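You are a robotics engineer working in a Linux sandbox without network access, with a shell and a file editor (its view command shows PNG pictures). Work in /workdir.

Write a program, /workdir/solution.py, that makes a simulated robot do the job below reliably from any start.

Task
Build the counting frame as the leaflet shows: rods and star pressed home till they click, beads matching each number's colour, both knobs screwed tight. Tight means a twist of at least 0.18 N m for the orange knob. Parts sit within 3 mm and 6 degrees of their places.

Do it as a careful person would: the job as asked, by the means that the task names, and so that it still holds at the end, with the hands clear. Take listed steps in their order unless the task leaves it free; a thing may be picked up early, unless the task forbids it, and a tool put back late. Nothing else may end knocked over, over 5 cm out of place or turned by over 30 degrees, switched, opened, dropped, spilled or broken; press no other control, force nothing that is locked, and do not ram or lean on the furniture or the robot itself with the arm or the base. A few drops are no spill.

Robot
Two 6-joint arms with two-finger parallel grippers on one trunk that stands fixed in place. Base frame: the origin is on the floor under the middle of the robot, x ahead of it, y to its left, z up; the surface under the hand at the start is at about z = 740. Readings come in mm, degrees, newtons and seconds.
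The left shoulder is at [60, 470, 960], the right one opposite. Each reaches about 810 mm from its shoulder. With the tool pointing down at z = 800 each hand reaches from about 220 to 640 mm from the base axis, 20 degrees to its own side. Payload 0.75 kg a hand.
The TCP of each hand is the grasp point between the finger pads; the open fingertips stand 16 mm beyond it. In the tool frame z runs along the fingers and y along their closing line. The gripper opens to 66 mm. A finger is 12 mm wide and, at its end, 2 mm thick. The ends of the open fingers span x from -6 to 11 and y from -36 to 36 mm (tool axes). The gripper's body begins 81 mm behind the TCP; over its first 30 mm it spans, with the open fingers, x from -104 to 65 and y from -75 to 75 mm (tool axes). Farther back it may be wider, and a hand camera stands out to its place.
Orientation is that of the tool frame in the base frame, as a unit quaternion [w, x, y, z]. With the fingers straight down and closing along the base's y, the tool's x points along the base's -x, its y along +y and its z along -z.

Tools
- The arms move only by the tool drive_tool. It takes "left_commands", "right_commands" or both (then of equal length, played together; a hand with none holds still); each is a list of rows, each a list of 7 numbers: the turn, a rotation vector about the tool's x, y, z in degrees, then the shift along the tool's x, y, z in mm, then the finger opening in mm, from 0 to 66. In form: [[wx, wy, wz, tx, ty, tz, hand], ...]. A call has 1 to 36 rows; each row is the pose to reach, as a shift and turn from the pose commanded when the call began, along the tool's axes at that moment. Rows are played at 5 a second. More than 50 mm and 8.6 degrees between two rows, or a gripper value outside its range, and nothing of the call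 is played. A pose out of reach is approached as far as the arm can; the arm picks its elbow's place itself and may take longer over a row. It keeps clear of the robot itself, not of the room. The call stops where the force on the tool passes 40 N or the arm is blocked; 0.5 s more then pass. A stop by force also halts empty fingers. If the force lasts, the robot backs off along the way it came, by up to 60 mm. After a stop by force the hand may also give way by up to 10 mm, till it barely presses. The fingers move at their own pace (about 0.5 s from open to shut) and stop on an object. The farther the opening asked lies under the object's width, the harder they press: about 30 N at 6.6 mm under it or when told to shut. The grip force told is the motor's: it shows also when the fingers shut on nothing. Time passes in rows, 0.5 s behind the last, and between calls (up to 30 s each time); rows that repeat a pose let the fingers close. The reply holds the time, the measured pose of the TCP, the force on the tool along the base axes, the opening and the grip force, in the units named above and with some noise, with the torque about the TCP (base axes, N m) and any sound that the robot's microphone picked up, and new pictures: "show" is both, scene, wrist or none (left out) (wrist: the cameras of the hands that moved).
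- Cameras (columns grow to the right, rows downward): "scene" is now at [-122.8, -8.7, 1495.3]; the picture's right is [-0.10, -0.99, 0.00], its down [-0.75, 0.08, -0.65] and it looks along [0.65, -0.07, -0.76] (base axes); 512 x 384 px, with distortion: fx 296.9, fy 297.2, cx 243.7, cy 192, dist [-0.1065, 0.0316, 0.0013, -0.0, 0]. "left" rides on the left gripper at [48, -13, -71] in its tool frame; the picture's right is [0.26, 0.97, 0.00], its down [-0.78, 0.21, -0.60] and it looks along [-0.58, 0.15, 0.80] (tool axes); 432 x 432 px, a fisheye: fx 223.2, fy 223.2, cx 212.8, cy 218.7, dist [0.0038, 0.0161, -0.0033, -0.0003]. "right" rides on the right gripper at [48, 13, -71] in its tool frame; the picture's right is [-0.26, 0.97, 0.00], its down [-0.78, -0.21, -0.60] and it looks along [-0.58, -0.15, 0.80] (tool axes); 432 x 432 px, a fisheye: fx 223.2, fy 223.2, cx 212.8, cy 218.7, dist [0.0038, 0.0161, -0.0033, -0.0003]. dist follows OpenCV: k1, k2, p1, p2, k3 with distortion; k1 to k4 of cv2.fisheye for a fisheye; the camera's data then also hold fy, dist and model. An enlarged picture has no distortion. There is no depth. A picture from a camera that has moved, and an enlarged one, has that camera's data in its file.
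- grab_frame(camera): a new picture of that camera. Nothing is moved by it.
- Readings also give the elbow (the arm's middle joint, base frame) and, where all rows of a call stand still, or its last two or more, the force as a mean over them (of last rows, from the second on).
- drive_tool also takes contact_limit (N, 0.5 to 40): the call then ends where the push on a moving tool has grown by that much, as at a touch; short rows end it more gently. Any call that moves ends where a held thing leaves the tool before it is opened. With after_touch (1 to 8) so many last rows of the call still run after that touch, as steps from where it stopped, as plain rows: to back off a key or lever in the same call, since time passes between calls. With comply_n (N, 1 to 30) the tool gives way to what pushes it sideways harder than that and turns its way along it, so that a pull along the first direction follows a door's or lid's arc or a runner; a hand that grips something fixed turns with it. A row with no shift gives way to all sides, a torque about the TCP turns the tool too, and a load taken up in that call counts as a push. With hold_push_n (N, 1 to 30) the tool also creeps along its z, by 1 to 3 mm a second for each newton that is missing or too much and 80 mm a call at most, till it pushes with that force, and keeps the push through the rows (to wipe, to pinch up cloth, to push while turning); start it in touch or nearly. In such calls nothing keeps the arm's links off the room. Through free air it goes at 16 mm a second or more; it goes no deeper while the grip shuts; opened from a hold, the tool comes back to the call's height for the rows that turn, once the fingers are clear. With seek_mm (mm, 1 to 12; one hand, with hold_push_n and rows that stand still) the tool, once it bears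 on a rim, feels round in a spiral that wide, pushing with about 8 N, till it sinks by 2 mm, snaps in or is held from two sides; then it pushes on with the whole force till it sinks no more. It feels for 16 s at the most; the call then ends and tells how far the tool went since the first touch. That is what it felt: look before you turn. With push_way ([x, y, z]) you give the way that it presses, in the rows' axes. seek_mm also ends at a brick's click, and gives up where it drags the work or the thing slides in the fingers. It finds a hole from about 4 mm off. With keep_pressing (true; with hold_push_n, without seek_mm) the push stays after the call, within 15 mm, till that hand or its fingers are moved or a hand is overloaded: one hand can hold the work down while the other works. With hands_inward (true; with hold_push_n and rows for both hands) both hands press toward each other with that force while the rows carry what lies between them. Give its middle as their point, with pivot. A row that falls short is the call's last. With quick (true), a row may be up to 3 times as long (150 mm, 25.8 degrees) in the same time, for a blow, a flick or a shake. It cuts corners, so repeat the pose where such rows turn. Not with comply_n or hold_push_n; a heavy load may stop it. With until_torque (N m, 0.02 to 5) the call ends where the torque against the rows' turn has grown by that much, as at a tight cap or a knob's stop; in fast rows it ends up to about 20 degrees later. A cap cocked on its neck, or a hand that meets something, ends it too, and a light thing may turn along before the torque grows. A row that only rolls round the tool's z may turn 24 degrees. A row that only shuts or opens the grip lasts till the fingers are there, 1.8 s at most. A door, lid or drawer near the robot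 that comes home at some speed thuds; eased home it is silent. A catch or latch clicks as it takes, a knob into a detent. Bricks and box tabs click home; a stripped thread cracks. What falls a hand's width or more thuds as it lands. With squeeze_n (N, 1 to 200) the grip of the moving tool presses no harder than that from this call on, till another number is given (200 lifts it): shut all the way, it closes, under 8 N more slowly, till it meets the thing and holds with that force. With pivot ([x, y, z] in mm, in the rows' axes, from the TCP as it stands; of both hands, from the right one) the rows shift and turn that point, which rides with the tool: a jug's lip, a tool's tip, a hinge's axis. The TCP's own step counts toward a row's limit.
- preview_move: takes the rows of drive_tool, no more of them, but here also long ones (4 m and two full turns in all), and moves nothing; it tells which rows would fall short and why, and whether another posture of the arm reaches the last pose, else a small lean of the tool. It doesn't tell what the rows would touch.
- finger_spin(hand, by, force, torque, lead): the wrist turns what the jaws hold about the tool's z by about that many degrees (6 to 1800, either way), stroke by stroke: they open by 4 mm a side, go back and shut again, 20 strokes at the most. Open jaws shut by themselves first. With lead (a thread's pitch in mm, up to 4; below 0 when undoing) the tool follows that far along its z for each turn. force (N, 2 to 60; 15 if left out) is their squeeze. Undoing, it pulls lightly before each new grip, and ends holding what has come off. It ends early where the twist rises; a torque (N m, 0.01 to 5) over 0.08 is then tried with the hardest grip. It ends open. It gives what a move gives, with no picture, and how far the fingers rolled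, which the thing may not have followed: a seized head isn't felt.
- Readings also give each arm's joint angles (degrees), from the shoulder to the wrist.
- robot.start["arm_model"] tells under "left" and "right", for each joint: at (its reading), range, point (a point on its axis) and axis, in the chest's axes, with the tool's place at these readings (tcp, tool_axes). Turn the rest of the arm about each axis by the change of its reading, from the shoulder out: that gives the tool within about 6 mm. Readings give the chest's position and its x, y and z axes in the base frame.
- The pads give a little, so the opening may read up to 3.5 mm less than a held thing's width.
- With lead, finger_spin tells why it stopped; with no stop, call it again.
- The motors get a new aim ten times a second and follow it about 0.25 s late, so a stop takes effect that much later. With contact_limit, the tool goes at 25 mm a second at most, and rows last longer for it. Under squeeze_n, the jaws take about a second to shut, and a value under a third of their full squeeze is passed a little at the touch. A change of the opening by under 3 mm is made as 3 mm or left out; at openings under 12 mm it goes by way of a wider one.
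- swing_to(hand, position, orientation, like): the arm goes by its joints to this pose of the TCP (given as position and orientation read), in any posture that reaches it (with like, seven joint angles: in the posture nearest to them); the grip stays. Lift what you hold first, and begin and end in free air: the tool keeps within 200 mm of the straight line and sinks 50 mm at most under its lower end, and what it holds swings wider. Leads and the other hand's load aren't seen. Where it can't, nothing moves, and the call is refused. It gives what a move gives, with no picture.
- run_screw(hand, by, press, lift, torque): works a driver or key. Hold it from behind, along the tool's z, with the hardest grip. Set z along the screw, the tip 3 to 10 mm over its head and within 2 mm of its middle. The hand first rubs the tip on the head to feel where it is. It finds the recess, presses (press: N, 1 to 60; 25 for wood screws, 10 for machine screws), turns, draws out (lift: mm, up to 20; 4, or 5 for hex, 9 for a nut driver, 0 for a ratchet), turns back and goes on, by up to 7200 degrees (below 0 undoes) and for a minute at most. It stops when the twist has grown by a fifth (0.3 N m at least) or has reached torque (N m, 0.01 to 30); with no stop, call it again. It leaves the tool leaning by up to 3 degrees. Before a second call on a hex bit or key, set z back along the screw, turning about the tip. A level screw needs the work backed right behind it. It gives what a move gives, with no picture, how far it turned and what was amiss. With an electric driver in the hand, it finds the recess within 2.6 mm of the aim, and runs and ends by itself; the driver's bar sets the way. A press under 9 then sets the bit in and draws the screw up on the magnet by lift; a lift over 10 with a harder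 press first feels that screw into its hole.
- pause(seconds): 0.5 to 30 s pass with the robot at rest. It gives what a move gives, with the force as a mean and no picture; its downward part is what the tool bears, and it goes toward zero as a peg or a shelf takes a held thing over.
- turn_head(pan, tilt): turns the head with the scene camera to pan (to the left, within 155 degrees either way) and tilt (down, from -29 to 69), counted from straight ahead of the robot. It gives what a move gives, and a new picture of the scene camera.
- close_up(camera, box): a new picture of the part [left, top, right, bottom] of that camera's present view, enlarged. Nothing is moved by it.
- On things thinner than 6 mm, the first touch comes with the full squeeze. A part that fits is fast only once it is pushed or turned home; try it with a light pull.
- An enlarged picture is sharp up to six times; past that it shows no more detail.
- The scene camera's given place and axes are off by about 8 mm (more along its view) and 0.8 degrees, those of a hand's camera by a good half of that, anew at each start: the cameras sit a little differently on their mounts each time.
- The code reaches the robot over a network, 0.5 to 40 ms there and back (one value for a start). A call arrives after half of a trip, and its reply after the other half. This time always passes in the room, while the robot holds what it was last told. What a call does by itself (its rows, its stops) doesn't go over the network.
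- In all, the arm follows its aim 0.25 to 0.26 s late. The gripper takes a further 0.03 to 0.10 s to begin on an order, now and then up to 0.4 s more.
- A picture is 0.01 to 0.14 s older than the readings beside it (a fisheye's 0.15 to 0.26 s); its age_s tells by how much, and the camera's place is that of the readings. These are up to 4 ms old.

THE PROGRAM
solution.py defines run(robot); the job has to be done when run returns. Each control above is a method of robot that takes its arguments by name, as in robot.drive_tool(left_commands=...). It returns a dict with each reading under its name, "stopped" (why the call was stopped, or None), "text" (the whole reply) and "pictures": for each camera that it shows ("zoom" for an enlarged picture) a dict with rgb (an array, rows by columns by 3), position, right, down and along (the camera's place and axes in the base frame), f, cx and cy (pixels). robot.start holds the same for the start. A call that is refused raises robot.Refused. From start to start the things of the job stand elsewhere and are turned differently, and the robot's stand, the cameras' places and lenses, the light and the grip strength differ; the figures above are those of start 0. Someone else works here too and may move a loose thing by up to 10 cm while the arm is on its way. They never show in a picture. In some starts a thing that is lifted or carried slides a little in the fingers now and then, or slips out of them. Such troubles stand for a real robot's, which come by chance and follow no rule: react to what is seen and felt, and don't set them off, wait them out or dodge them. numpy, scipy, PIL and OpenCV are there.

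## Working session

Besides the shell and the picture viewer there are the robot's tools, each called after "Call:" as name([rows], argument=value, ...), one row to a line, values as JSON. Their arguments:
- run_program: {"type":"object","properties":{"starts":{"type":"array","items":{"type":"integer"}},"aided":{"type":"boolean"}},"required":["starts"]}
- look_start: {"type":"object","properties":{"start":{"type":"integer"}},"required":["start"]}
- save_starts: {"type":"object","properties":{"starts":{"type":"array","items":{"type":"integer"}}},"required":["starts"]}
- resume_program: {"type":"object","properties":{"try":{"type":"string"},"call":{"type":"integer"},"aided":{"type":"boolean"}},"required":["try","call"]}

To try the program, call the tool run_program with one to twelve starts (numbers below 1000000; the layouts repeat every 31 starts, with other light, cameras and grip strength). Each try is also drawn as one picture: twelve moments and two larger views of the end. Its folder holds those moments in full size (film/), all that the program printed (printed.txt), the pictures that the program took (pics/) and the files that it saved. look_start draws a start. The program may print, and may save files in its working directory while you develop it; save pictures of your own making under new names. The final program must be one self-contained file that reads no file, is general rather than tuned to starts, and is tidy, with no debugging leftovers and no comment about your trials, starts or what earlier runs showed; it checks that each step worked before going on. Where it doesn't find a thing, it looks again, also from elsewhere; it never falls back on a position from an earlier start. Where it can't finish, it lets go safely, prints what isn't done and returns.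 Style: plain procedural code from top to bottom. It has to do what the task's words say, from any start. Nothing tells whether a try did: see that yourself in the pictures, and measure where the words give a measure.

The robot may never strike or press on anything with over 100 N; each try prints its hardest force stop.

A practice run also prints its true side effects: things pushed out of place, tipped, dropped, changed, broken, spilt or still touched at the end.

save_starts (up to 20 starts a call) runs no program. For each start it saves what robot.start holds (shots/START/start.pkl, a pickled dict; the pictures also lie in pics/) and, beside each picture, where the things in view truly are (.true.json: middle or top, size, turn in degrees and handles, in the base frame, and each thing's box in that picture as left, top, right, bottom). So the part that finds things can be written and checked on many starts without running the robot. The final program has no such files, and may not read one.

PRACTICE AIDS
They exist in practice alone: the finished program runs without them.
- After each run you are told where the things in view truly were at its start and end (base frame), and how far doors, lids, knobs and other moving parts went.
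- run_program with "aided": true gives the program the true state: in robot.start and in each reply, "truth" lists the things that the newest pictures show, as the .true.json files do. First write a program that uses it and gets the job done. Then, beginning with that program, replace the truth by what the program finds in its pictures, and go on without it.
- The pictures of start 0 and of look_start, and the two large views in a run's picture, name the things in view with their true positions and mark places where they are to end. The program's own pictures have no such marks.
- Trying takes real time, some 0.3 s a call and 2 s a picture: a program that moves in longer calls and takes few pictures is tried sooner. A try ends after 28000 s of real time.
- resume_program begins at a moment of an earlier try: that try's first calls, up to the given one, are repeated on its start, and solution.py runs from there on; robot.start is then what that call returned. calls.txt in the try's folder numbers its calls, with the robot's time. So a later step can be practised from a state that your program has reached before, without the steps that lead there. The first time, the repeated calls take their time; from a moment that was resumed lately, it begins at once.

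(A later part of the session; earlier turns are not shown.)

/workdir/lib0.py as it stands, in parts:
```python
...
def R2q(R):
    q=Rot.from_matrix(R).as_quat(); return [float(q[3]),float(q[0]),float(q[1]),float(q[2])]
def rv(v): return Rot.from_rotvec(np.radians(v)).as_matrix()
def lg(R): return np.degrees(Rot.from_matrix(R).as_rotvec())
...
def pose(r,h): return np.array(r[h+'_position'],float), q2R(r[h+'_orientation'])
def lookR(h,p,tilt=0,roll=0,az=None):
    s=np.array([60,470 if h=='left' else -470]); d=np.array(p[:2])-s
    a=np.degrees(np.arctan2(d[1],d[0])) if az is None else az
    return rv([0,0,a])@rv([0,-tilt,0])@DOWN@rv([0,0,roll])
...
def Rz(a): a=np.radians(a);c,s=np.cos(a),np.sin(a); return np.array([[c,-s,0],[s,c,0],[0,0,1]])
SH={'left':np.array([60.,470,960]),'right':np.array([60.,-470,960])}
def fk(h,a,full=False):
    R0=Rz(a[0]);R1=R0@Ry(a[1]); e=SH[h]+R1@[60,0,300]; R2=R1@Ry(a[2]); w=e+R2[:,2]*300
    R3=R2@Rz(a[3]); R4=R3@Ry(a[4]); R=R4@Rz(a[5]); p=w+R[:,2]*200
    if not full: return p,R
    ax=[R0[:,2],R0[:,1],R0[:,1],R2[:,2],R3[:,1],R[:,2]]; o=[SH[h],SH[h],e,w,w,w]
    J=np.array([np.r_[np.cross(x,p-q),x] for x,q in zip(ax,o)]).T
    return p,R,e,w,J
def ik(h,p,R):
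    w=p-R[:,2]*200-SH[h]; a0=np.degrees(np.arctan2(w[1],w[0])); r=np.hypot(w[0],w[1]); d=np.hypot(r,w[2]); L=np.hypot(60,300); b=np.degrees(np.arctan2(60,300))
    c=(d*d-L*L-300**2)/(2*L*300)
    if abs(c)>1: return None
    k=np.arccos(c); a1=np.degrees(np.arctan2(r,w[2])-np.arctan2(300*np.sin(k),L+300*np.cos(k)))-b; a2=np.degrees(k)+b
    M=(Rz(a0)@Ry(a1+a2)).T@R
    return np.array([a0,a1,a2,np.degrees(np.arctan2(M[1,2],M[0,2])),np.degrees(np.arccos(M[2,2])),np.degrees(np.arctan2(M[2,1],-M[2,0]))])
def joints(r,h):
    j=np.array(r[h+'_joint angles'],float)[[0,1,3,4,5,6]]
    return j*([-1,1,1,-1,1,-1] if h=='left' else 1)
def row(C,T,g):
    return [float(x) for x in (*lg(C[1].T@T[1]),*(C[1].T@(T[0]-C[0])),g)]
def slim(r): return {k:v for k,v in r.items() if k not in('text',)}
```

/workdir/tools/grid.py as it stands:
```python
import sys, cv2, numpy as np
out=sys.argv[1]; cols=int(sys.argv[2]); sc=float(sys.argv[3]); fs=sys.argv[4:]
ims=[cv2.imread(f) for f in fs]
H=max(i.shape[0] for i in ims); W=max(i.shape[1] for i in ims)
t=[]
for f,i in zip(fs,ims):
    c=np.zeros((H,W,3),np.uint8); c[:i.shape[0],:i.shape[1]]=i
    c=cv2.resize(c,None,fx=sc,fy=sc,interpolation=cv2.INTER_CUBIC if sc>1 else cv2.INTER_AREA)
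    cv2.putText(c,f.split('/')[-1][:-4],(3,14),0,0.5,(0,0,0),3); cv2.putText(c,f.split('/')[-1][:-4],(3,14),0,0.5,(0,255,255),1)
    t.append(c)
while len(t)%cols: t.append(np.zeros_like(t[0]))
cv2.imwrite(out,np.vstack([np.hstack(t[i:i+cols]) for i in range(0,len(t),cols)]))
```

```bash
cd /workdir; ls runs/006_start0 runs/006_start1 .; cat > /tmp/a.py <<'E'
import sys; sys.path.insert(0,'/workdir')
from lib0 import *
D=pickle.load(open('runs/006_start0/d1.pkl','rb'))
for h,a,r in D[21:42]:
    q=joints(r,h); p,R,e,w,J=fk(h,q,True); P,RR=pose(r,h)
    tau=J.T@np.r_[np.array(r[h+'_ft_force'])/1000,r[h+'_moment']]
    print(np.round(a-D[21][1],1)[0],'q-q0',q-D[21][1],'q-cmd',q-a,'tau',tau,'fk',p-P,np.round(np.linalg.norm(lg(R@RR.T)),2))
for run in ('006_start0','006_start1'):
  D=pickle.load(open(f'runs/{run}/d1.pkl','rb'))
  for k in range(10):
    d=D[k*21:k*21+21]; h=d[0][0]
    e=np.array([joints(r,h)-a for h,a,r in d]); 
    tau=np.array([fk(h,joints(r,h),True)[4].T@np.r_[np.array(r[h+'_ft_force'])/1000,r[h+'_moment']] for h,a,r in d])
    up=(e[1]+e[3])/2; dn=e[2]
    print(h[0],d[0][1].round(0),'bias',(up+dn)/2,'band',abs(dn-up)/2,'k',np.array([np.polyfit(e[:,j],tau[:,j],1)[0] for j in range(6)]))
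E
python3 /tmp/a.py
```

```text
.:
lib0.py
pics
runs
shots
solution.py
start0
tools
view

runs/006_start0:
calls.txt
d1.pkl
film
film.png
pics
printed.txt
solution.py

runs/006_start1:
calls.txt
d1.pkl
film
film.png
pics
printed.txt
solution.py
0.0 q-q0 [0.25 0.03 0.97 0.1  0.1  0.3 ] q-cmd [0.25 0.03 0.97 0.1  0.1  0.3 ] tau [ 0.2   0.39  1.5   0.12  1.04 -0.  ] fk [ 0.43 -0.13 -0.75] 0.09
3.0 q-q0 [ 2.85  3.23 -2.13  2.8   2.6   2.9 ] q-cmd [-0.15  0.23  0.87 -0.2  -0.4  -0.1 ] tau [-0.11  0.59  1.92 -0.11  1.04 -0.03] fk [-0.26 -0.06 -0.43] 0.14
-3.0 q-q0 [-2.75 -0.37  2.77 -2.8  -2.7  -2.6 ] q-cmd [ 0.25  2.63 -0.23  0.2   0.3   0.4 ] tau [ 0.27 -0.44 -1.89  0.18 -1.09  0.04] fk [ 0.23 -0.18 -0.27] 0.12
3.0 q-q0 [ 2.85  3.13 -2.23  2.9   2.6   2.5 ] q-cmd [-0.15  0.13  0.77 -0.1  -0.4  -0.5 ] tau [-0.23  0.52  1.55 -0.16  0.8  -0.01] fk [ 0.39  0.06 -0.16] 0.05
2.0 q-q0 [ 2.15  3.13 -2.13  2.1   2.2   2.1 ] q-cmd [ 0.15  1.13 -0.13  0.1   0.2   0.1 ] tau [ 0.01 -0.31 -0.92  0.1  -0.43  0.05] fk [ 0.47 -0.6  -0.06] 0.11
1.5 q-q0 [ 1.75  3.13 -1.63  1.5   1.8   1.8 ] q-cmd [ 0.25  1.63 -0.13  0.    0.3   0.3 ] tau [-0.11  0.2  -0.65 -0.08 -0.53  0.03] fk [0.45 0.08 0.03] 0.15
1.0 q-q0 [ 1.25  3.13 -1.43  1.1   1.6   1.4 ] q-cmd [ 0.25  2.13 -0.43  0.1   0.6   0.4 ] tau [ 0.08 -0.61 -1.93  0.11 -1.03  0.03] fk [ 0.49 -0.06 -0.12] 0.06
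0.5 q-q0 [ 0.75  3.13 -0.83  0.6   0.9   1.  ] q-cmd [ 0.25  2.63 -0.33  0.1   0.4   0.5 ] tau [ 0.32  0.09 -1.2   0.2  -0.82 -0.02] fk [ 0.6  -0.27 -0.34] 0.08
0.0 q-q0 [ 0.15  2.63 -0.13  0.3   0.3  -0.  ] q-cmd [ 0.15  2.63 -0.13  0.3   0.3  -0.  ] tau [-0.13  0.09 -1.68 -0.01 -1.21 -0.  ] fk [-0.03 -0.08 -0.51] 0.15
-0.5 q-q0 [-0.45  2.03  0.47 -0.2  -0.4  -0.4 ] q-cmd [ 0.05  2.53 -0.03  0.3   0.1   0.1 ] tau [ 0.26  0.2  -1.46  0.15 -1.09  0.01] fk [ 0.08 -0.35 -0.75] 0.11
-1.0 q-q0 [-0.85  1.63  0.67 -0.8  -0.5  -0.7 ] q-cmd [ 0.15  2.63 -0.33  0.2   0.5   0.3 ] tau [-0.21  0.4  -1.15 -0.06 -0.94 -0.01] fk [ 0.41  0.18 -0.52] 0.02
-1.5 q-q0 [-1.25  0.83  1.67 -1.4  -1.5  -1.  ] q-cmd [0.25 2.33 0.17 0.1  0.   0.5 ] tau [ 0.33  0.08 -1.61  0.2  -1.1   0.02] fk [ 0.25  0.25 -0.65] 0.18
-2.0 q-q0 [-1.85  0.43  1.87 -1.8  -1.6  -1.9 ] q-cmd [ 0.15  2.43 -0.13  0.2   0.4   0.1 ] tau [ 0.36  0.08 -1.56  0.25 -1.07  0.06] fk [ 0.35 -0.33  0.08] 0.07
-1.0 q-q0 [-1.05  0.43  1.87 -1.2  -1.5  -1.3 ] q-cmd [-0.05  1.43  0.87 -0.2  -0.5  -0.3 ] tau [-0.1   0.94  0.92 -0.1   0.11 -0.07] fk [ 0.41  0.05 -0.16] 0.1
0.0 q-q0 [-0.25  0.43  0.87 -0.   -0.4  -0.2 ] q-cmd [-0.25  0.43  0.87 -0.   -0.4  -0.2 ] tau [-0.46  0.56  1.3  -0.24  0.58 -0.01] fk [ 0.18 -0.27 -0.38] 0.11
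0.5 q-q0 [0.45 0.73 0.27 0.1  0.2  0.4 ] q-cmd [-0.05  0.23  0.77 -0.4  -0.3  -0.1 ] tau [-0.32  0.05  1.2  -0.18  0.8   0.01] fk [-0.1  -0.28 -0.76] 0.08
1.0 q-q0 [ 0.95  1.13 -0.23  0.7   0.6   0.8 ] q-cmd [-0.05  0.13  0.77 -0.3  -0.4  -0.2 ] tau [ 0.08  0.28  1.36 -0.02  0.81  0.  ] fk [ 0.31 -0.43 -0.31] 0.16
1.1 q-q0 [ 1.05  1.43 -0.43  0.9   0.8   1.2 ] q-cmd [-0.05  0.33  0.67 -0.2  -0.3   0.1 ] tau [-0.27  0.3   1.47 -0.15  0.89 -0.02] fk [ 0.8  -0.24 -0.54] 0.07
1.2 q-q0 [ 1.15  1.43 -0.43  0.9   0.8   1.3 ] q-cmd [-0.05  0.23  0.77 -0.3  -0.4   0.1 ] tau [ 0.4  -0.23  0.76  0.13  0.65 -0.03] fk [ 0.75 -0.03 -0.64] 0.07
1.3 q-q0 [ 1.15  1.63 -0.73  1.    1.1   1.3 ] q-cmd [-0.15  0.33  0.57 -0.3  -0.2  -0.  ] tau [-0.17  0.34  1.58 -0.11  0.92 -0.03] fk [-0.07 -0.36 -0.61] 0.15
1.4 q-q0 [ 1.25  1.63 -0.83  1.1   1.2   1.4 ] q-cmd [-0.15  0.23  0.57 -0.3  -0.2  -0.  ] tau [-0.02  0.24  1.13 -0.06  0.72  0.01] fk [ 0.28 -0.24 -0.29] 0.14
l [-15. -30. 130.   0.  81.   0.] bias [-0.03  0.63  0.23 -0.02  0.19 -0.08] band [0.08 0.65 0.48 0.23 0.37 0.03] k [ 0.18 -0.11  2.47  0.41 -1.3   0.02]
l [-38.  16.  84.   0.  80.   0.] bias [ 0.05  1.4   0.29  0.03 -0.05  0.05] band [0.2  1.22 0.52 0.18 0.35 0.35] k [ 0.84 -0.12  2.69  0.38 -2.04  0.04]
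l [-16.  35.  58.   0.  87.  -0.] bias [-0.06  1.71  0.16  0.07  0.13 -0.15] band [0.1  1.25 0.42 0.32 0.28 0.15] k [ 0.36 -0.23  3.22  0.36 -2.39  0.05]
l [-53.  14. 103.   0.  63.   0.] bias [ 0.03  1.23  0.32 -0.05 -0.07  0.07] band [0.1  1.13 0.38 0.25 0.18 0.03] k [ 0.22 -0.18  3.08  0.33 -1.91  0.12]
l [-31.  30.  67.   0.  43.  -0.] bias [-0.1   1.63  0.27  0.22  0.3  -0.07] band [0.15 1.3  0.5  0.28 0.4  0.07] k [ 0.21 -0.2   3.    0.17 -1.61  0.05]
r [ 15. -30. 130.   0.  81.  -0.] bias [ 0.06  0.55  0.28 -0.02  0.04 -0.07] band [0.1  0.62 0.43 0.23 0.33 0.08] k [ 0.44 -0.13  2.79  0.53 -1.66  0.04]
r [38. 16. 84.  0. 80. -0.] bias [-0.    1.33  0.34 -0.02 -0.05 -0.22] band [0.15 1.1  0.48 0.23 0.35 0.12] k [ 0.76 -0.2   2.85  0.49 -2.4   0.06]
r [16. 35. 58.  0. 87.  0.] bias [0.01 1.69 0.16 0.08 0.18 0.02] band [0.15 1.38 0.73 0.13 0.53 0.18] k [ 1.87 -0.35  3.16  0.54 -3.21  0.02]
r [ 53.  14. 103.   0.  63.  -0.] bias [-0.01  1.33  0.22 -0.1   0.13 -0.07] band [0.17 1.13 0.48 0.1  0.38 0.28] k [ 0.34 -0.19  3.26  0.36 -2.41  0.07]
r [31. 30. 67. -0. 43.  0.] bias [-0.08  1.68  0.37  0.15  0.12 -0.25] band [0.13 1.25 0.3  0.05 0.18 0.15] k [ 0.52 -0.1   2.77  0.04 -1.84  0.04]
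l [-15. -30. 130.   0.  81.   0.] bias [-0.06  0.58  0.23  0.    0.04 -0.1 ] band [0.1  0.6  0.57 0.2  0.22 0.2 ] k [ 0.29 -0.38  2.74  0.65 -1.61  0.02]
l [-38.  16.  84.   0.  80.   0.] bias [-0.15  1.35  0.39  0.1  -0.22 -0.25] band [0.1  1.07 0.62 0.2  0.23 0.05] k [ 0.19 -0.31  2.61  0.22 -1.95  0.07]
l [-16.  35.  58.   0.  87.  -0.] bias [ 0.02  1.49  0.54 -0.03 -0.12  0.05] band [0.12 1.08 0.3  0.32 0.12 0.05] k [ 0.52 -0.42  2.28  0.24 -1.9   0.03]
l [-53.  14. 103.   0.  63.   0.] bias [-0.04  1.05  0.57  0.12 -0.27 -0.  ] band [0.07 0.8  0.32 0.17 0.17 0.1 ] k [ 0.4  -0.28  2.9   0.34 -2.67  0.05]
l [-31.  30.  67.   0.  43.  -0.] bias [-0.07  1.68  0.27 -0.25  0.22  0.08] band [0.13 1.05 0.3  0.05 0.17 0.13] k [ 0.75 -0.23  2.27  0.09 -2.17 -0.02]
r [ 15. -30. 130.   0.  81.  -0.] bias [ 0.23  0.68  0.06 -0.05  0.16 -0.05] band [0.23 0.7  0.6  0.15 0.3  0.25] k [ 0.05 -0.28  2.38  0.36 -1.48  0.04]
r [38. 16. 84.  0. 80. -0.] bias [0.1  1.43 0.07 0.   0.1  0.  ] band [0.15 0.8  0.4  0.3  0.2  0.1 ] k [ 0.63 -0.32  3.57  0.21 -2.41  0.05]
r [16. 35. 58.  0. 87.  0.] bias [0.01 1.46 0.34 0.07 0.08 0.12] band [0.05 0.9  0.1  0.32 0.12 0.17] k [ 0.41 -0.34  2.1   0.26 -2.32  0.03]
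r [ 53.  14. 103.   0.  63.  -0.] bias [ 0.02  1.18  0.24  0.02  0.21 -0.12] band [0.05 1.08 0.7  0.27 0.5  0.12] k [-0.03 -0.19  3.25  0.33 -1.99  0.11]
r [31. 30. 67. -0. 43.  0.] bias [-0.05  1.66  0.47  0.   -0.13 -0.05] band [0.   1.18 0.3  0.4  0.12 0.15] k [-0.09 -0.11  2.76  0.13 -2.5  -0.13]
```

```bash
cd /workdir; cat >> lib0.py <<'E'
def jread(r,h):
    p,R=pose(r,h); el=np.array(r[h+'_elbow'],float); a=joints(r,h); a0=a.copy()
    for _ in range(2):
        P,Q,e,w,J=fk(h,a,True); J=J*np.pi/180
        Je=np.zeros((3,6)); Je[:,0]=np.cross(J[3:,0],e-SH[h]); Je[:,1]=np.cross(J[3:,1],e-SH[h])
        A=np.vstack([J[:3]/0.1,J[3:]/0.0008,Je/0.1,np.eye(6)/0.15])
        b=np.r_[(p-P)/0.1,np.radians(lg(R@Q.T))/0.0008,(el-e)/0.1,(a0-a)/0.15]
        d=np.linalg.lstsq(A,b,rcond=None)[0]; a=a+d
    return a
E
cat > /tmp/a.py <<'E'
import sys; sys.path.insert(0,'/workdir')
from lib0 import *
D=pickle.load(open('runs/006_start0/d1.pkl','rb'))
for h,a,r in D[21:42]:
    q=jread(r,h); p,R,e,w,J=fk(h,q,True); P,RR=pose(r,h)
    print(np.round(a-D[21][1],1)[0],'q-q0',q-D[21][1],'q-cmd',q-a,'F',r[h+'_ft_force'],r[h+'_moment'],'fk',np.linalg.norm(p-P).round(2),np.linalg.norm(e-r[h+'_elbow']).round(2))
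for run in ('006_start0','006_start1'):
  D=pickle.load(open(f'runs/{run}/d1.pkl','rb'))
  for k in range(10):
    d=D[k*21:k*21+21]; h=d[0][0]
    e=np.array([jread(r,h)-a for h,a,r in d]); 
    up=e[16:].mean(0); dn=e[9:13].mean(0)
    print(h[0],d[0][1].round(0),'bias',(up+dn)/2,'band',abs(dn-up)/2)
E
python3 /tmp/a.py
```

```text
0.0 q-q0 [ 0.23 -0.02  0.9   0.11  0.29  0.19] q-cmd [ 0.23 -0.02  0.9   0.11  0.29  0.19] F [-3.2, 3.1, -0.7] [0.12, 0.1, 0.0] fk 0.09 0.54
3.0 q-q0 [ 2.91  3.1  -2.04  2.76  2.46  2.94] q-cmd [-0.09  0.1   0.96 -0.24 -0.54 -0.06] F [-5.2, 3.2, -1.8] [-0.08, -0.13, 0.02] fk 0.12 0.29
-3.0 q-q0 [-2.72 -0.49  2.88 -2.86 -2.77 -2.59] q-cmd [ 0.28  2.51 -0.12  0.14  0.23  0.41] F [4.9, -3.5, 1.4] [0.13, 0.03, -0.04] fk 0.03 0.33
3.0 q-q0 [ 2.83  3.1  -2.22  2.89  2.66  2.49] q-cmd [-0.17  0.1   0.78 -0.11 -0.34 -0.51] F [-4.3, 2.3, -1.6] [-0.09, -0.11, 0.0] fk 0.1 0.27
2.0 q-q0 [ 2.2   3.11 -2.1   2.06  2.34  2.09] q-cmd [ 0.2   1.11 -0.1   0.06  0.34  0.09] F [2.5, -1.6, 1.1] [0.12, 0.1, -0.05] fk 0.15 0.45
1.5 q-q0 [ 1.72  3.09 -1.57  1.46  1.78  1.71] q-cmd [ 0.22  1.59 -0.07 -0.04  0.28  0.21] F [2.4, -2.0, -0.2] [0.02, 0.11, -0.02] fk 0.14 0.41
1.0 q-q0 [ 1.19  3.07 -1.36  1.16  1.61  1.33] q-cmd [ 0.19  2.07 -0.36  0.16  0.61  0.33] F [5.0, -3.4, 1.8] [0.12, 0.1, -0.03] fk 0.1 0.31
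0.5 q-q0 [ 0.73  3.07 -0.79  0.59  1.    0.96] q-cmd [ 0.23  2.57 -0.29  0.09  0.5   0.46] F [4.4, -2.5, 0.2] [0.16, 0.1, 0.02] fk 0.16 0.4
0.0 q-q0 [ 0.19  2.5  -0.05  0.26  0.2   0.  ] q-cmd [ 0.19  2.5  -0.05  0.26  0.2   0.  ] F [5.1, -4.4, 0.1] [0.12, 0.07, 0.0] fk 0.06 0.33
-0.5 q-q0 [-0.48  1.89  0.52 -0.08 -0.39 -0.48] q-cmd [0.02 2.39 0.02 0.42 0.11 0.02] F [5.2, -3.4, -0.1] [0.11, 0.1, -0.01] fk 0.07 0.39
-1.0 q-q0 [-0.91  1.6   0.62 -0.78 -0.39 -0.78] q-cmd [ 0.09  2.6  -0.38  0.22  0.61  0.22] F [3.9, -3.9, -0.5] [0.14, 0.09, 0.01] fk 0.07 0.22
-1.5 q-q0 [-1.29  0.67  1.77 -1.42 -1.62 -1.01] q-cmd [ 0.21  2.17  0.27  0.08 -0.12  0.49] F [5.4, -3.5, 0.3] [0.15, 0.1, -0.03] fk 0.04 0.09
-2.0 q-q0 [-1.87  0.32  2.03 -1.76 -1.68 -1.99] q-cmd [0.13 2.32 0.03 0.24 0.32 0.01] F [5.3, -3.3, 0.3] [0.16, 0.08, -0.07] fk 0.04 0.14
-1.0 q-q0 [-1.06  0.29  2.03 -1.27 -1.61 -1.32] q-cmd [-0.06  1.29  1.03 -0.27 -0.61 -0.32] F [-1.2, 0.5, -2.5] [-0.1, -0.09, 0.07] fk 0.09 0.18
0.0 q-q0 [-0.21  0.35  0.91 -0.05 -0.39 -0.22] q-cmd [-0.21  0.35  0.91 -0.05 -0.39 -0.22] F [-3.5, 1.4, -1.7] [-0.1, -0.09, 0.01] fk 0.06 0.49
0.5 q-q0 [0.53 0.65 0.24 0.04 0.25 0.49] q-cmd [ 0.03  0.15  0.74 -0.46 -0.25 -0.01] F [-4.0, 2.2, -0.5] [-0.09, -0.06, -0.01] fk 0.11 0.38
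1.0 q-q0 [ 1.    1.01 -0.12  0.66  0.59  0.72] q-cmd [ 0.    0.01  0.88 -0.34 -0.41 -0.28] F [-3.5, 2.9, -1.0] [-0.1, -0.04, 0.0] fk 0.11 0.41
1.1 q-q0 [ 1.03  1.32 -0.38  0.87  0.93  1.21] q-cmd [-0.07  0.22  0.72 -0.23 -0.17  0.11] F [-4.3, 2.4, -1.0] [-0.05, -0.06, 0.02] fk 0.07 0.38
1.2 q-q0 [ 1.09  1.33 -0.4   0.9   0.93  1.27] q-cmd [-0.11  0.13  0.8  -0.3  -0.27  0.07] F [-2.3, 2.8, 0.3] [-0.06, -0.03, 0.03] fk 0.06 0.41
1.3 q-q0 [ 1.17  1.45 -0.6   1.06  1.    1.22] q-cmd [-0.13  0.15  0.7  -0.24 -0.3  -0.08] F [-4.5, 2.8, -1.2] [-0.07, -0.1, 0.03] fk 0.11 0.18
1.4 q-q0 [ 1.25  1.45 -0.63  1.11  1.06  1.29] q-cmd [-0.15  0.05  0.77 -0.29 -0.34 -0.11] F [-3.0, 2.2, -0.7] [-0.05, 0.01, -0.01] fk 0.09 0.21
l [-15. -30. 130.   0.  81.   0.] bias [ 0.05  0.38  0.39  0.02 -0.01  0.  ] band [0.06 0.78 0.44 0.13 0.29 0.16]
l [-38.  16.  84.   0.  80.   0.] bias [ 0.01  1.24  0.38 -0.02 -0.03  0.07] band [0.1  1.13 0.39 0.26 0.27 0.12]
l [-16.  35.  58.   0.  87.  -0.] bias [-0.    1.63  0.25  0.05  0.1   0.05] band [0.18 1.28 0.36 0.11 0.25 0.09]
l [-53.  14. 103.   0.  63.   0.] bias [-0.01  1.27  0.18 -0.03  0.17  0.03] band [0.23 1.06 0.38 0.08 0.33 0.25]
l [-31.  30.  67.   0.  43.  -0.] bias [ 0.01  1.58  0.47 -0.01  0.06  0.07] band [0.12 1.37 0.47 0.24 0.29 0.01]
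r [ 15. -30. 130.   0.  81.  -0.] bias [ 0.03  0.5   0.33 -0.11 -0.02  0.11] band [0.1  0.62 0.38 0.14 0.31 0.07]
r [38. 16. 84.  0. 80. -0.] bias [ 0.01  1.32  0.34 -0.08  0.03 -0.09] band [0.14 1.14 0.41 0.19 0.26 0.2 ]
r [16. 35. 58.  0. 87.  0.] bias [ 0.02  1.53  0.39 -0.09 -0.04 -0.11] band [0.12 1.21 0.26 0.31 0.1  0.14]
r [ 53.  14. 103.   0.  63.  -0.] bias [0.02 1.17 0.32 0.03 0.   0.02] band [0.19 1.13 0.45 0.2  0.32 0.23]
r [31. 30. 67. -0. 43.  0.] bias [0.02 1.6  0.45 0.08 0.12 0.03] band [0.11 1.28 0.35 0.18 0.16 0.  ]
l [-15. -30. 130.   0.  81.   0.] bias [-0.05  0.43  0.29  0.02  0.09 -0.03] band [0.12 0.59 0.35 0.11 0.1  0.08]
l [-38.  16.  84.   0.  80.   0.] bias [ 0.    1.36  0.19 -0.02  0.1   0.02] band [0.19 1.17 0.66 0.17 0.33 0.18]
l [-16.  35.  58.   0.  87.  -0.] bias [ 0.02  1.66  0.09  0.    0.11 -0.07] band [0.21 1.17 0.43 0.17 0.25 0.28]
l [-53.  14. 103.   0.  63.   0.] bias [ 0.01  1.27  0.27 -0.02  0.02  0.01] band [0.13 1.02 0.46 0.12 0.18 0.21]
l [-31.  30.  67.   0.  43.  -0.] bias [-0.01  1.68  0.07  0.07  0.41 -0.03] band [0.17 1.32 0.72 0.12 0.37 0.08]
r [ 15. -30. 130.   0.  81.  -0.] bias [0.   0.31 0.37 0.03 0.11 0.03] band [0.1  0.47 0.34 0.16 0.2  0.15]
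r [38. 16. 84.  0. 80. -0.] bias [ 0.09  1.29  0.26 -0.04  0.14  0.12] band [0.14 0.97 0.37 0.14 0.23 0.16]
r [16. 35. 58.  0. 87.  0.] bias [-0.05  1.62  0.22 -0.05  0.13 -0.03] band [0.1  1.13 0.41 0.22 0.24 0.16]
r [ 53.  14. 103.   0.  63.  -0.] bias [-0.07  1.18  0.25 -0.02  0.09 -0.03] band [0.06 0.92 0.3  0.14 0.18 0.02]
r [31. 30. 67. -0. 43.  0.] bias [0.   1.7  0.14 0.08 0.29 0.  ] band [0.04 1.06 0.32 0.34 0.18 0.2 ]
```

```bash
cd /workdir; cat lib0.py > solution.py; cat >> solution.py <<'E'
def run(robot):
    D=[]
    h='left'
    P=np.array([400,200,980.]); R0=lookR(h,P,0); a=ik(h,P,R0)
    r=robot.swing_to(hand=h,position=list(map(float,P)),orientation=R2q(R0)); C=(P,R0)
    D.append((h,a,r))
    for d in [-2,-2.5,-1.5,0]+list(np.arange(0,3,0.05))+[3]*15+list(np.arange(3,0,-0.05))+[0]*15:
        b=a+d*np.array([1,1,-1,1,1,1]); rows=[row(C,fk(h,b),66)]
        r=robot.drive_tool(**{h+'_commands':rows}); C=fk(h,b); D.append((h,b,r))
    pickle.dump(D,open('d1.pkl','wb'))
E
python3 -c "import matplotlib; print(matplotlib.__version__)"
```

```text
Traceback (most recent call last):
  File "<string>", line 1, in <module>
    import matplotlib; print(matplotlib.__version__)
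    ^^^^^^^^^^^^^^^^^
ModuleNotFoundError: No module named 'matplotlib'
```

Call:
run_program(starts=[0])

```text
start 0: the program ran to its end; ended at 113 s after 155 calls; force stops 0; side effects: none; picture: runs/007_start0/film.png
truly, at the start (base frame, mm): counting frame base middle [506.0, 61.0, 813.0], turned -25.0 degrees; purple bead middle [570.0, 311.0, 754.0], turned -87.0 degrees; blue bead middle [434.0, 369.0, 754.0], turned -87.0 degrees; blue bead middle [634.0, 348.0, 754.0], turned -87.0 degrees; red bead middle [502.0, 340.0, 754.0], turned -87.0 degrees; red bead middle [638.0, 282.0, 754.0], turned -87.0 degrees; red bead middle [498.0, 406.0, 754.0], turned -87.0 degrees; green bead middle [438.0, 304.0, 754.0], turned -87.0 degrees; green bead middle [630.0, 414.0, 754.0], turned -87.0 degrees; green bead middle [506.0, 275.0, 754.0], turned -87.0 degrees; green bead middle [566.0, 377.0, 754.0], turned -87.0 degrees; top rail middle [524.0, -163.0, 761.0], turned -17.0 degrees; bead rod middle [476.0, -383.0, 812.0], turned -90.0 degrees; bead rod middle [526.0, -383.0, 812.0], turned -90.0 degrees; bead rod middle [576.0, -383.0, 812.0], turned -90.0 degrees; bead rod middle [626.0, -384.0, 812.0], turned -90.0 degrees
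truly, at the end (base frame, mm): counting frame base middle [506.0, 61.0, 813.0], turned -25.0 degrees; purple bead middle [570.0, 311.0, 754.0], turned -87.0 degrees; blue bead middle [434.0, 369.0, 754.0], turned -87.0 degrees; blue bead middle [634.0, 348.0, 754.0], turned -87.0 degrees; red bead middle [502.0, 340.0, 754.0], turned -87.0 degrees; red bead middle [638.0, 282.0, 754.0], turned -87.0 degrees; red bead middle [498.0, 406.0, 754.0], turned -87.0 degrees; green bead middle [438.0, 304.0, 754.0], turned -87.0 degrees; green bead middle [630.0, 414.0, 754.0], turned -87.0 degrees; green bead middle [506.0, 275.0, 754.0], turned -87.0 degrees; green bead middle [566.0, 377.0, 754.0], turned -87.0 degrees; top rail middle [524.0, -163.0, 761.0], turned -17.0 degrees; bead rod middle [476.0, -383.0, 812.0], turned -90.0 degrees; bead rod middle [526.0, -383.0, 812.0], turned -90.0 degrees; bead rod middle [576.0, -383.0, 812.0], turned -90.0 degrees; bead rod middle [626.0, -384.0, 812.0], turned -90.0 degrees
```

```bash
cd /workdir; cat > tools/plot.py <<'E'
import numpy as np, cv2
COL=[(200,0,0),(0,0,220),(0,150,0),(150,0,150),(0,140,200),(100,100,100),(0,0,0)]
def panel(series,title='',W=520,H=230,line=True):
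    im=np.full((H,W,3),255,np.uint8)
    X=np.concatenate([np.asarray(s[0],float) for s in series]);Y=np.concatenate([np.asarray(s[1],float) for s in series])
    x0,x1,y0,y1=np.nanmin(X),np.nanmax(X),np.nanmin(Y),np.nanmax(Y); x1+=1e-9;y1+=1e-9
    f=lambda x,y:(int(45+(x-x0)/(x1-x0)*(W-55)),int(H-18-(y-y0)/(y1-y0)*(H-36)))
    for t in np.linspace(y0,y1,5): cv2.line(im,f(x0,t),f(x1,t),(225,225,225)); cv2.putText(im,'%.2f'%t,(1,f(x0,t)[1]+3),0,0.35,(0,0,0))
    for t in np.linspace(x0,x1,5): cv2.putText(im,'%.4g'%t,(f(t,y0)[0]-14,H-3),0,0.35,(0,0,0))
    for k,(x,y) in enumerate(series):
        P=[f(a,b) for a,b in zip(x,y) if np.isfinite(b)]
        for p in P: cv2.circle(im,p,2,COL[k%7],-1)
        if line: cv2.polylines(im,[np.array(P)],False,COL[k%7])
    cv2.putText(im,title,(50,12),0,0.45,(0,0,0)); return im
def save(ps,f,cols=2):
    while len(ps)%cols: ps.append(np.full_like(ps[0],255))
    cv2.imwrite(f,np.vstack([np.hstack(ps[i:i+cols]) for i in range(0,len(ps),cols)]))
E
cat > /tmp/a.py <<'E'
import sys; sys.path[:0]=['/workdir','/workdir/tools']
from lib0 import *
from plot import *
D=pickle.load(open('runs/007_start0/d1.pkl','rb'))
a0=D[0][1]; A=np.array([d[1]-a0 for d in D]); Q=np.array([jread(d[2],'left')-a0 for d in D]); n=np.arange(len(D))
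save([panel([(n,A[:,j]),(n,Q[:,j])],f'j{j}') for j in range(6)],'view/a.png')
E
python3 /tmp/a.py
```

```text
(no output)
```

View /workdir/view/a.png

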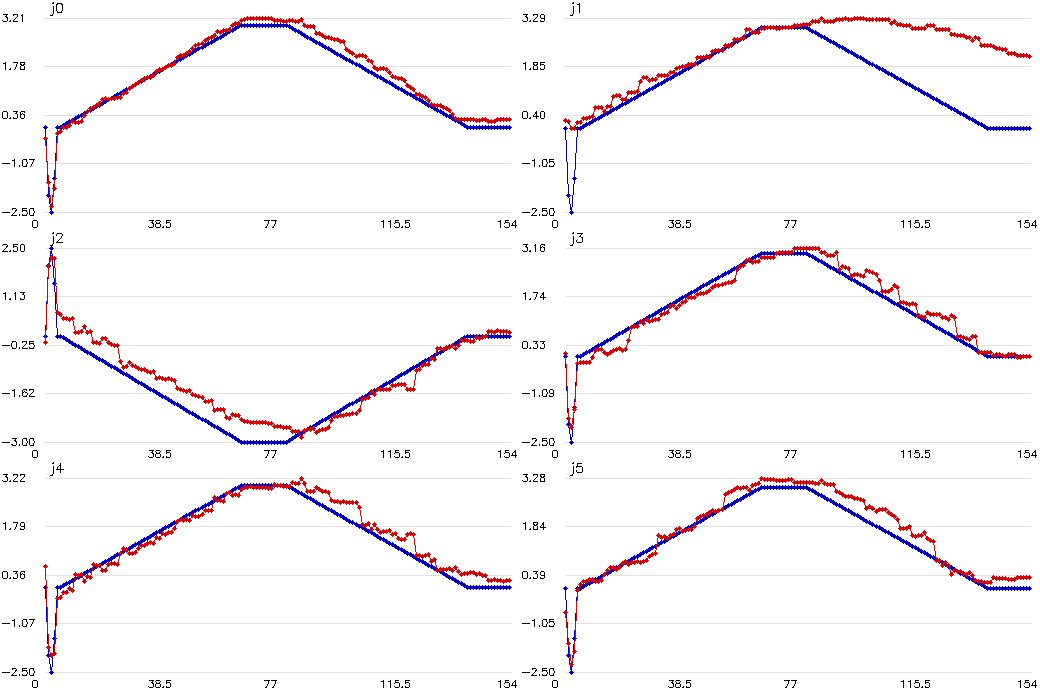

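```bash
cd /workdir; cat >> lib0.py <<'E'
CAMP={'left':np.array([48.,-13,-71]),'right':np.array([48.,13,-71])}
LIM=np.array([[-170,170],[-100,68],[14,170],[-170,170],[-100,122],[-170,170]])
def ok(a): return a is not None and (a>LIM[:,0]).all() and (a<LIM[:,1]).all()
def aim(h,target,dist,R):
    c=CAMP[h]; return np.array(target,float)+R@(c/np.linalg.norm(c))*dist-R@c
E
cat lib0.py > solution.py; cat >> solution.py <<'E'
def run(robot):
    D=[]; rng=np.random.default_rng(1)
    robot.swing_to(hand='right',position=[250,-420,1050],orientation=[0,0,1,0])
    for h in ('left','right'):
        n=0
        while n<45:
            tg=np.array([506,61,770.])+rng.uniform(-1,1,3)*[50,50,0]
            R=lookR(h,tg,rng.uniform(-15,45),0,None); R=Rz(rng.uniform(-25,25))@R@Rz(rng.uniform(-100,100))
            P=aim(h,tg,rng.uniform(200,380),R); a=ik(h,P,R)
            if not ok(a) or P[2]<925 or abs(a[3])>80 or P[0]>640 or a[2]<25 or (P+R@CAMP[h])[2]<960: continue
            try: r=robot.swing_to(hand=h,position=list(map(float,P+[0,0,20])),orientation=R2q(R))
            except robot.Refused as e: print(e); continue
            r=robot.pause(seconds=0.5); pic=robot.grab_frame(camera=h)['pictures'][h]
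            z=robot.close_up(camera=h,box=[150,150,280,280])['pictures']['zoom'] if n<6 else None
            D.append((h,slim(r),pic,z)); n+=1
        robot.swing_to(hand=h,position=[250,420*(1 if h=='left' else -1),1050],orientation=[0,0,1,0])
    pickle.dump(D,open('d1.pkl','wb'))
E
```

```text
(no output)
```

Call:
run_program(starts=[0])

```text
start 0: the program ran to its end; ended at 270 s after 285 calls; force stops 0; side effects: none; picture: runs/008_start0/film.png
truly, at the start (base frame, mm): counting frame base middle [506.0, 61.0, 813.0], turned -25.0 degrees; purple bead middle [570.0, 311.0, 754.0], turned -87.0 degrees; blue bead middle [434.0, 369.0, 754.0], turned -87.0 degrees; blue bead middle [634.0, 348.0, 754.0], turned -87.0 degrees; red bead middle [502.0, 340.0, 754.0], turned -87.0 degrees; red bead middle [638.0, 282.0, 754.0], turned -87.0 degrees; red bead middle [498.0, 406.0, 754.0], turned -87.0 degrees; green bead middle [438.0, 304.0, 754.0], turned -87.0 degrees; green bead middle [630.0, 414.0, 754.0], turned -87.0 degrees; green bead middle [506.0, 275.0, 754.0], turned -87.0 degrees; green bead middle [566.0, 377.0, 754.0], turned -87.0 degrees; top rail middle [524.0, -163.0, 761.0], turned -17.0 degrees; bead rod middle [476.0, -383.0, 812.0], turned -90.0 degrees; bead rod middle [526.0, -383.0, 812.0], turned -90.0 degrees; bead rod middle [576.0, -383.0, 812.0], turned -90.0 degrees; bead rod middle [626.0, -384.0, 812.0], turned -90.0 degrees
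truly, at the end (base frame, mm): counting frame base middle [506.0, 61.0, 813.0], turned -25.0 degrees; purple bead middle [570.0, 311.0, 754.0], turned -87.0 degrees; blue bead middle [434.0, 369.0, 754.0], turned -87.0 degrees; blue bead middle [634.0, 348.0, 754.0], turned -87.0 degrees; red bead middle [502.0, 340.0, 754.0], turned -87.0 degrees; red bead middle [638.0, 282.0, 754.0], turned -87.0 degrees; red bead middle [498.0, 406.0, 754.0], turned -87.0 degrees; green bead middle [438.0, 304.0, 754.0], turned -87.0 degrees; green bead middle [630.0, 414.0, 754.0], turned -87.0 degrees; green bead middle [506.0, 275.0, 754.0], turned -87.0 degrees; green bead middle [566.0, 377.0, 754.0], turned -87.0 degrees; top rail middle [524.0, -163.0, 761.0], turned -17.0 degrees; bead rod middle [476.0, -383.0, 812.0], turned -90.0 degrees; bead rod middle [526.0, -383.0, 812.0], turned -90.0 degrees; bead rod middle [576.0, -383.0, 812.0], turned -90.0 degrees; bead rod middle [626.0, -384.0, 812.0], turned -90.0 degrees
```

```bash
cd /workdir; cd runs/008_start0/pics; L=$(ls *_left.png | sed -n 2,4p); Z=$(ls *_zoom.png | head -3); R=$(ls *_right.png | sed -n 2,4p); python3 /workdir/tools/grid.py /workdir/view/a.png 3 1 $L $Z $R; cat $(ls *_zoom.json | head -1); cat $(ls *_left.json | sed -n 2p)
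```

```text
{"position": [272.8, 82.2, 1045.4], "right": [-0.0605, 0.9893, -0.1326], "down": [0.7504, 0.1327, 0.6475], "along": [0.6582, -0.0603, -0.7504], "f": 697.8, "cx": 208.1, "cy": 228.9, "age_s": 0.2}{"position": [272.8, 82.2, 1045.4], "right": [-0.0605, 0.9893, -0.1326], "down": [0.7504, 0.1327, 0.6475], "along": [0.6582, -0.0603, -0.7504], "f": 223.2, "cx": 212.8, "cy": 218.7, "fy": 223.2, "dist": [0.0038, 0.0161, -0.0033, -0.0003], "model": "fisheye", "age_s": 0.213}
```

View /workdir/view/a.png

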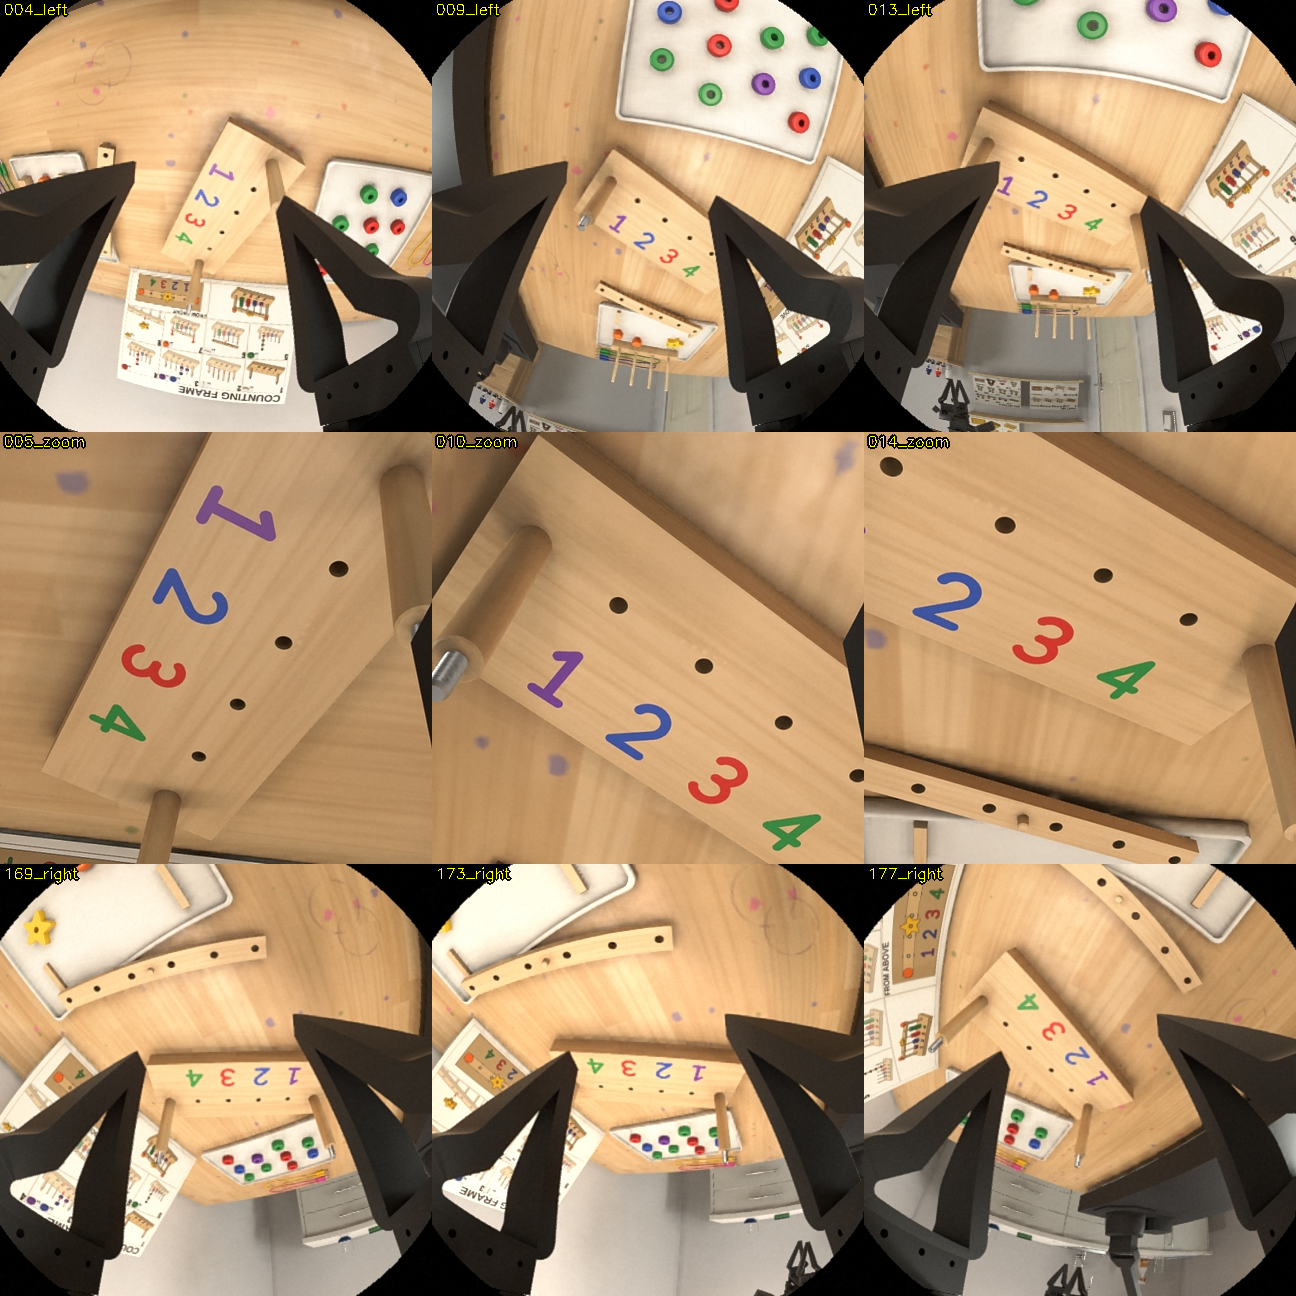

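```bash
cd /workdir; cat > vis0.py <<'E'
import cv2, json
from scipy.optimize import least_squares
def mkcam(p):
    return dict(img=p['rgb'],c=np.array(p['position'],float),R=Rot.from_matrix(np.array([p['right'],p['down'],p['along']],float).T).as_matrix(),f=np.array([p['f'],p.get('fy',p['f'])],float),pp=np.array([p['cx'],p['cy']],float),model=p.get('model','pin'),k=p.get('dist'))
def loadcam(f):
    p=json.load(open(f[:-4]+'.json')); p['rgb']=cv2.imread(f)[:,:,::-1].copy(); return mkcam(p)
def project(cam,X):
    Y=(np.asarray(X,float)-cam['c'])@cam['R']; xy=Y[...,:2]; z=Y[...,2:]
    if cam['model']=='fisheye':
        r=np.linalg.norm(xy,axis=-1,keepdims=True)+1e-9; t=np.arctan2(r,z); t2=t*t; k=cam['k']
        m=xy/r*t*(1+t2*(k[0]+t2*(k[1]+t2*(k[2]+t2*k[3]))))
    else:
        m=xy/np.maximum(z,1e-3)
        if cam['model']=='radial':
            k=cam['k']; x,y=m[...,:1],m[...,1:]; r2=np.minimum(x*x+y*y,2)
            m=m*(1+r2*(k[0]+r2*(k[1]+r2*k[4])))+np.concatenate([2*k[2]*x*y+k[3]*(r2+2*x*x),k[2]*(r2+2*y*y)+2*k[3]*x*y],-1)
    return m*cam['f']+cam['pp']
def rays(cam,uv):
    m=(np.asarray(uv,float).reshape(-1,2)-cam['pp'])/cam['f']
    if cam['model']=='fisheye':
        d=np.linalg.norm(m,axis=1)+1e-12; t=d.copy(); k=cam['k']
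        for _ in range(8): t2=t*t; t=d/(1+t2*(k[0]+t2*(k[1]+t2*(k[2]+t2*k[3]))))
        v=np.c_[m/d[:,None]*np.sin(t)[:,None],np.cos(t)]
    else:
        if cam['model']=='radial': m=cv2.undistortPoints(m[:,None],np.eye(3),np.array(cam['k'],float))[:,0]
        v=np.c_[m,np.ones(len(m))]; v/=np.linalg.norm(v,axis=1)[:,None]
    return v@cam['R'].T
def onplane(cam,uv,z):
    d=rays(cam,uv); return cam['c']+d*((z-cam['c'][2])/d[:,2])[:,None]
def moved(cam,x):
    c=dict(cam); c['c']=cam['c']+x[:3]; c['R']=rv(x[3:6])@cam['R']; return c
def rectify(cam,o,R,ur,vr,s):
    u,v=np.meshgrid(np.arange(ur[0],ur[1],s),np.arange(vr[1],vr[0],-s)); uv=project(cam,o+u[...,None]*R[:,0]+v[...,None]*R[:,1]).astype(np.float32)
    return cv2.remap(cam['img'],uv[...,0],uv[...,1],cv2.INTER_CUBIC)
E
cat lib0.py vis0.py > lv.py; cat > /tmp/a.py <<'E'
import sys; sys.path[:0]=['/workdir','/workdir/tools']
from lv import *
cam=loadcam('runs/003_start0/pics/009_zoom.png')
uv=np.array([(195.6,81.3),(308.8,108.8),(183.1,350),(51.3,310.6)])-0.2
X=np.array([[145,60,0],[145,-60,0],[-145,-60,0],[-145,60,0.]])
f=lambda x:(project(cam,X@(rv(x[3:])@Rz(-25)).T+x[:3])-uv).ravel()
s=least_squares(f,[506,61,770,0,0,0]); print(s.x,s.fun)
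im=rectify(cam,s.x[:3],rv(s.x[3:])@Rz(-25),(-160,160),(-75,75),0.25)
for u in range(-150,151,10): cv2.line(im,(int((u+160)*4),0),(int((u+160)*4),12 if u%50 else 30),(0,0,0))
for v in range(-70,71,10): cv2.line(im,(0,int((75-v)*4)),(12 if v%50 else 30,int((75-v)*4)),(0,0,0))
g=im.mean(2); n,l,st,ce=cv2.connectedComponentsWithStats((g<75).astype(np.uint8))
print([(np.array([c[0]/4-160,75-c[1]/4]),round(np.sqrt(a/np.pi)/2,2)) for c,a in zip(ce[1:],st[1:,4]) if a>300])
cv2.imwrite('view/a.png',im[:,:,::-1])
E
python3 /tmp/a.py
```

```text
[509.13  48.58 759.22  -1.29   0.33  -0.61] [-0.04  0.3  -0.01 -0.29  0.    0.32  0.04 -0.33]
[(array([-146.85,  -28.93]), np.float64(40.14)), (array([-75.36,  18.77]), np.float64(7.51)), (array([-25.23,  18.83]), np.float64(7.51)), (array([24.89, 18.89]), np.float64(7.47)), (array([75.07, 18.9 ]), np.float64(7.36)), (array([-125.86,   13.22]), np.float64(6.62)), (array([-74.37, -70.66]), np.float64(7.99))]
```

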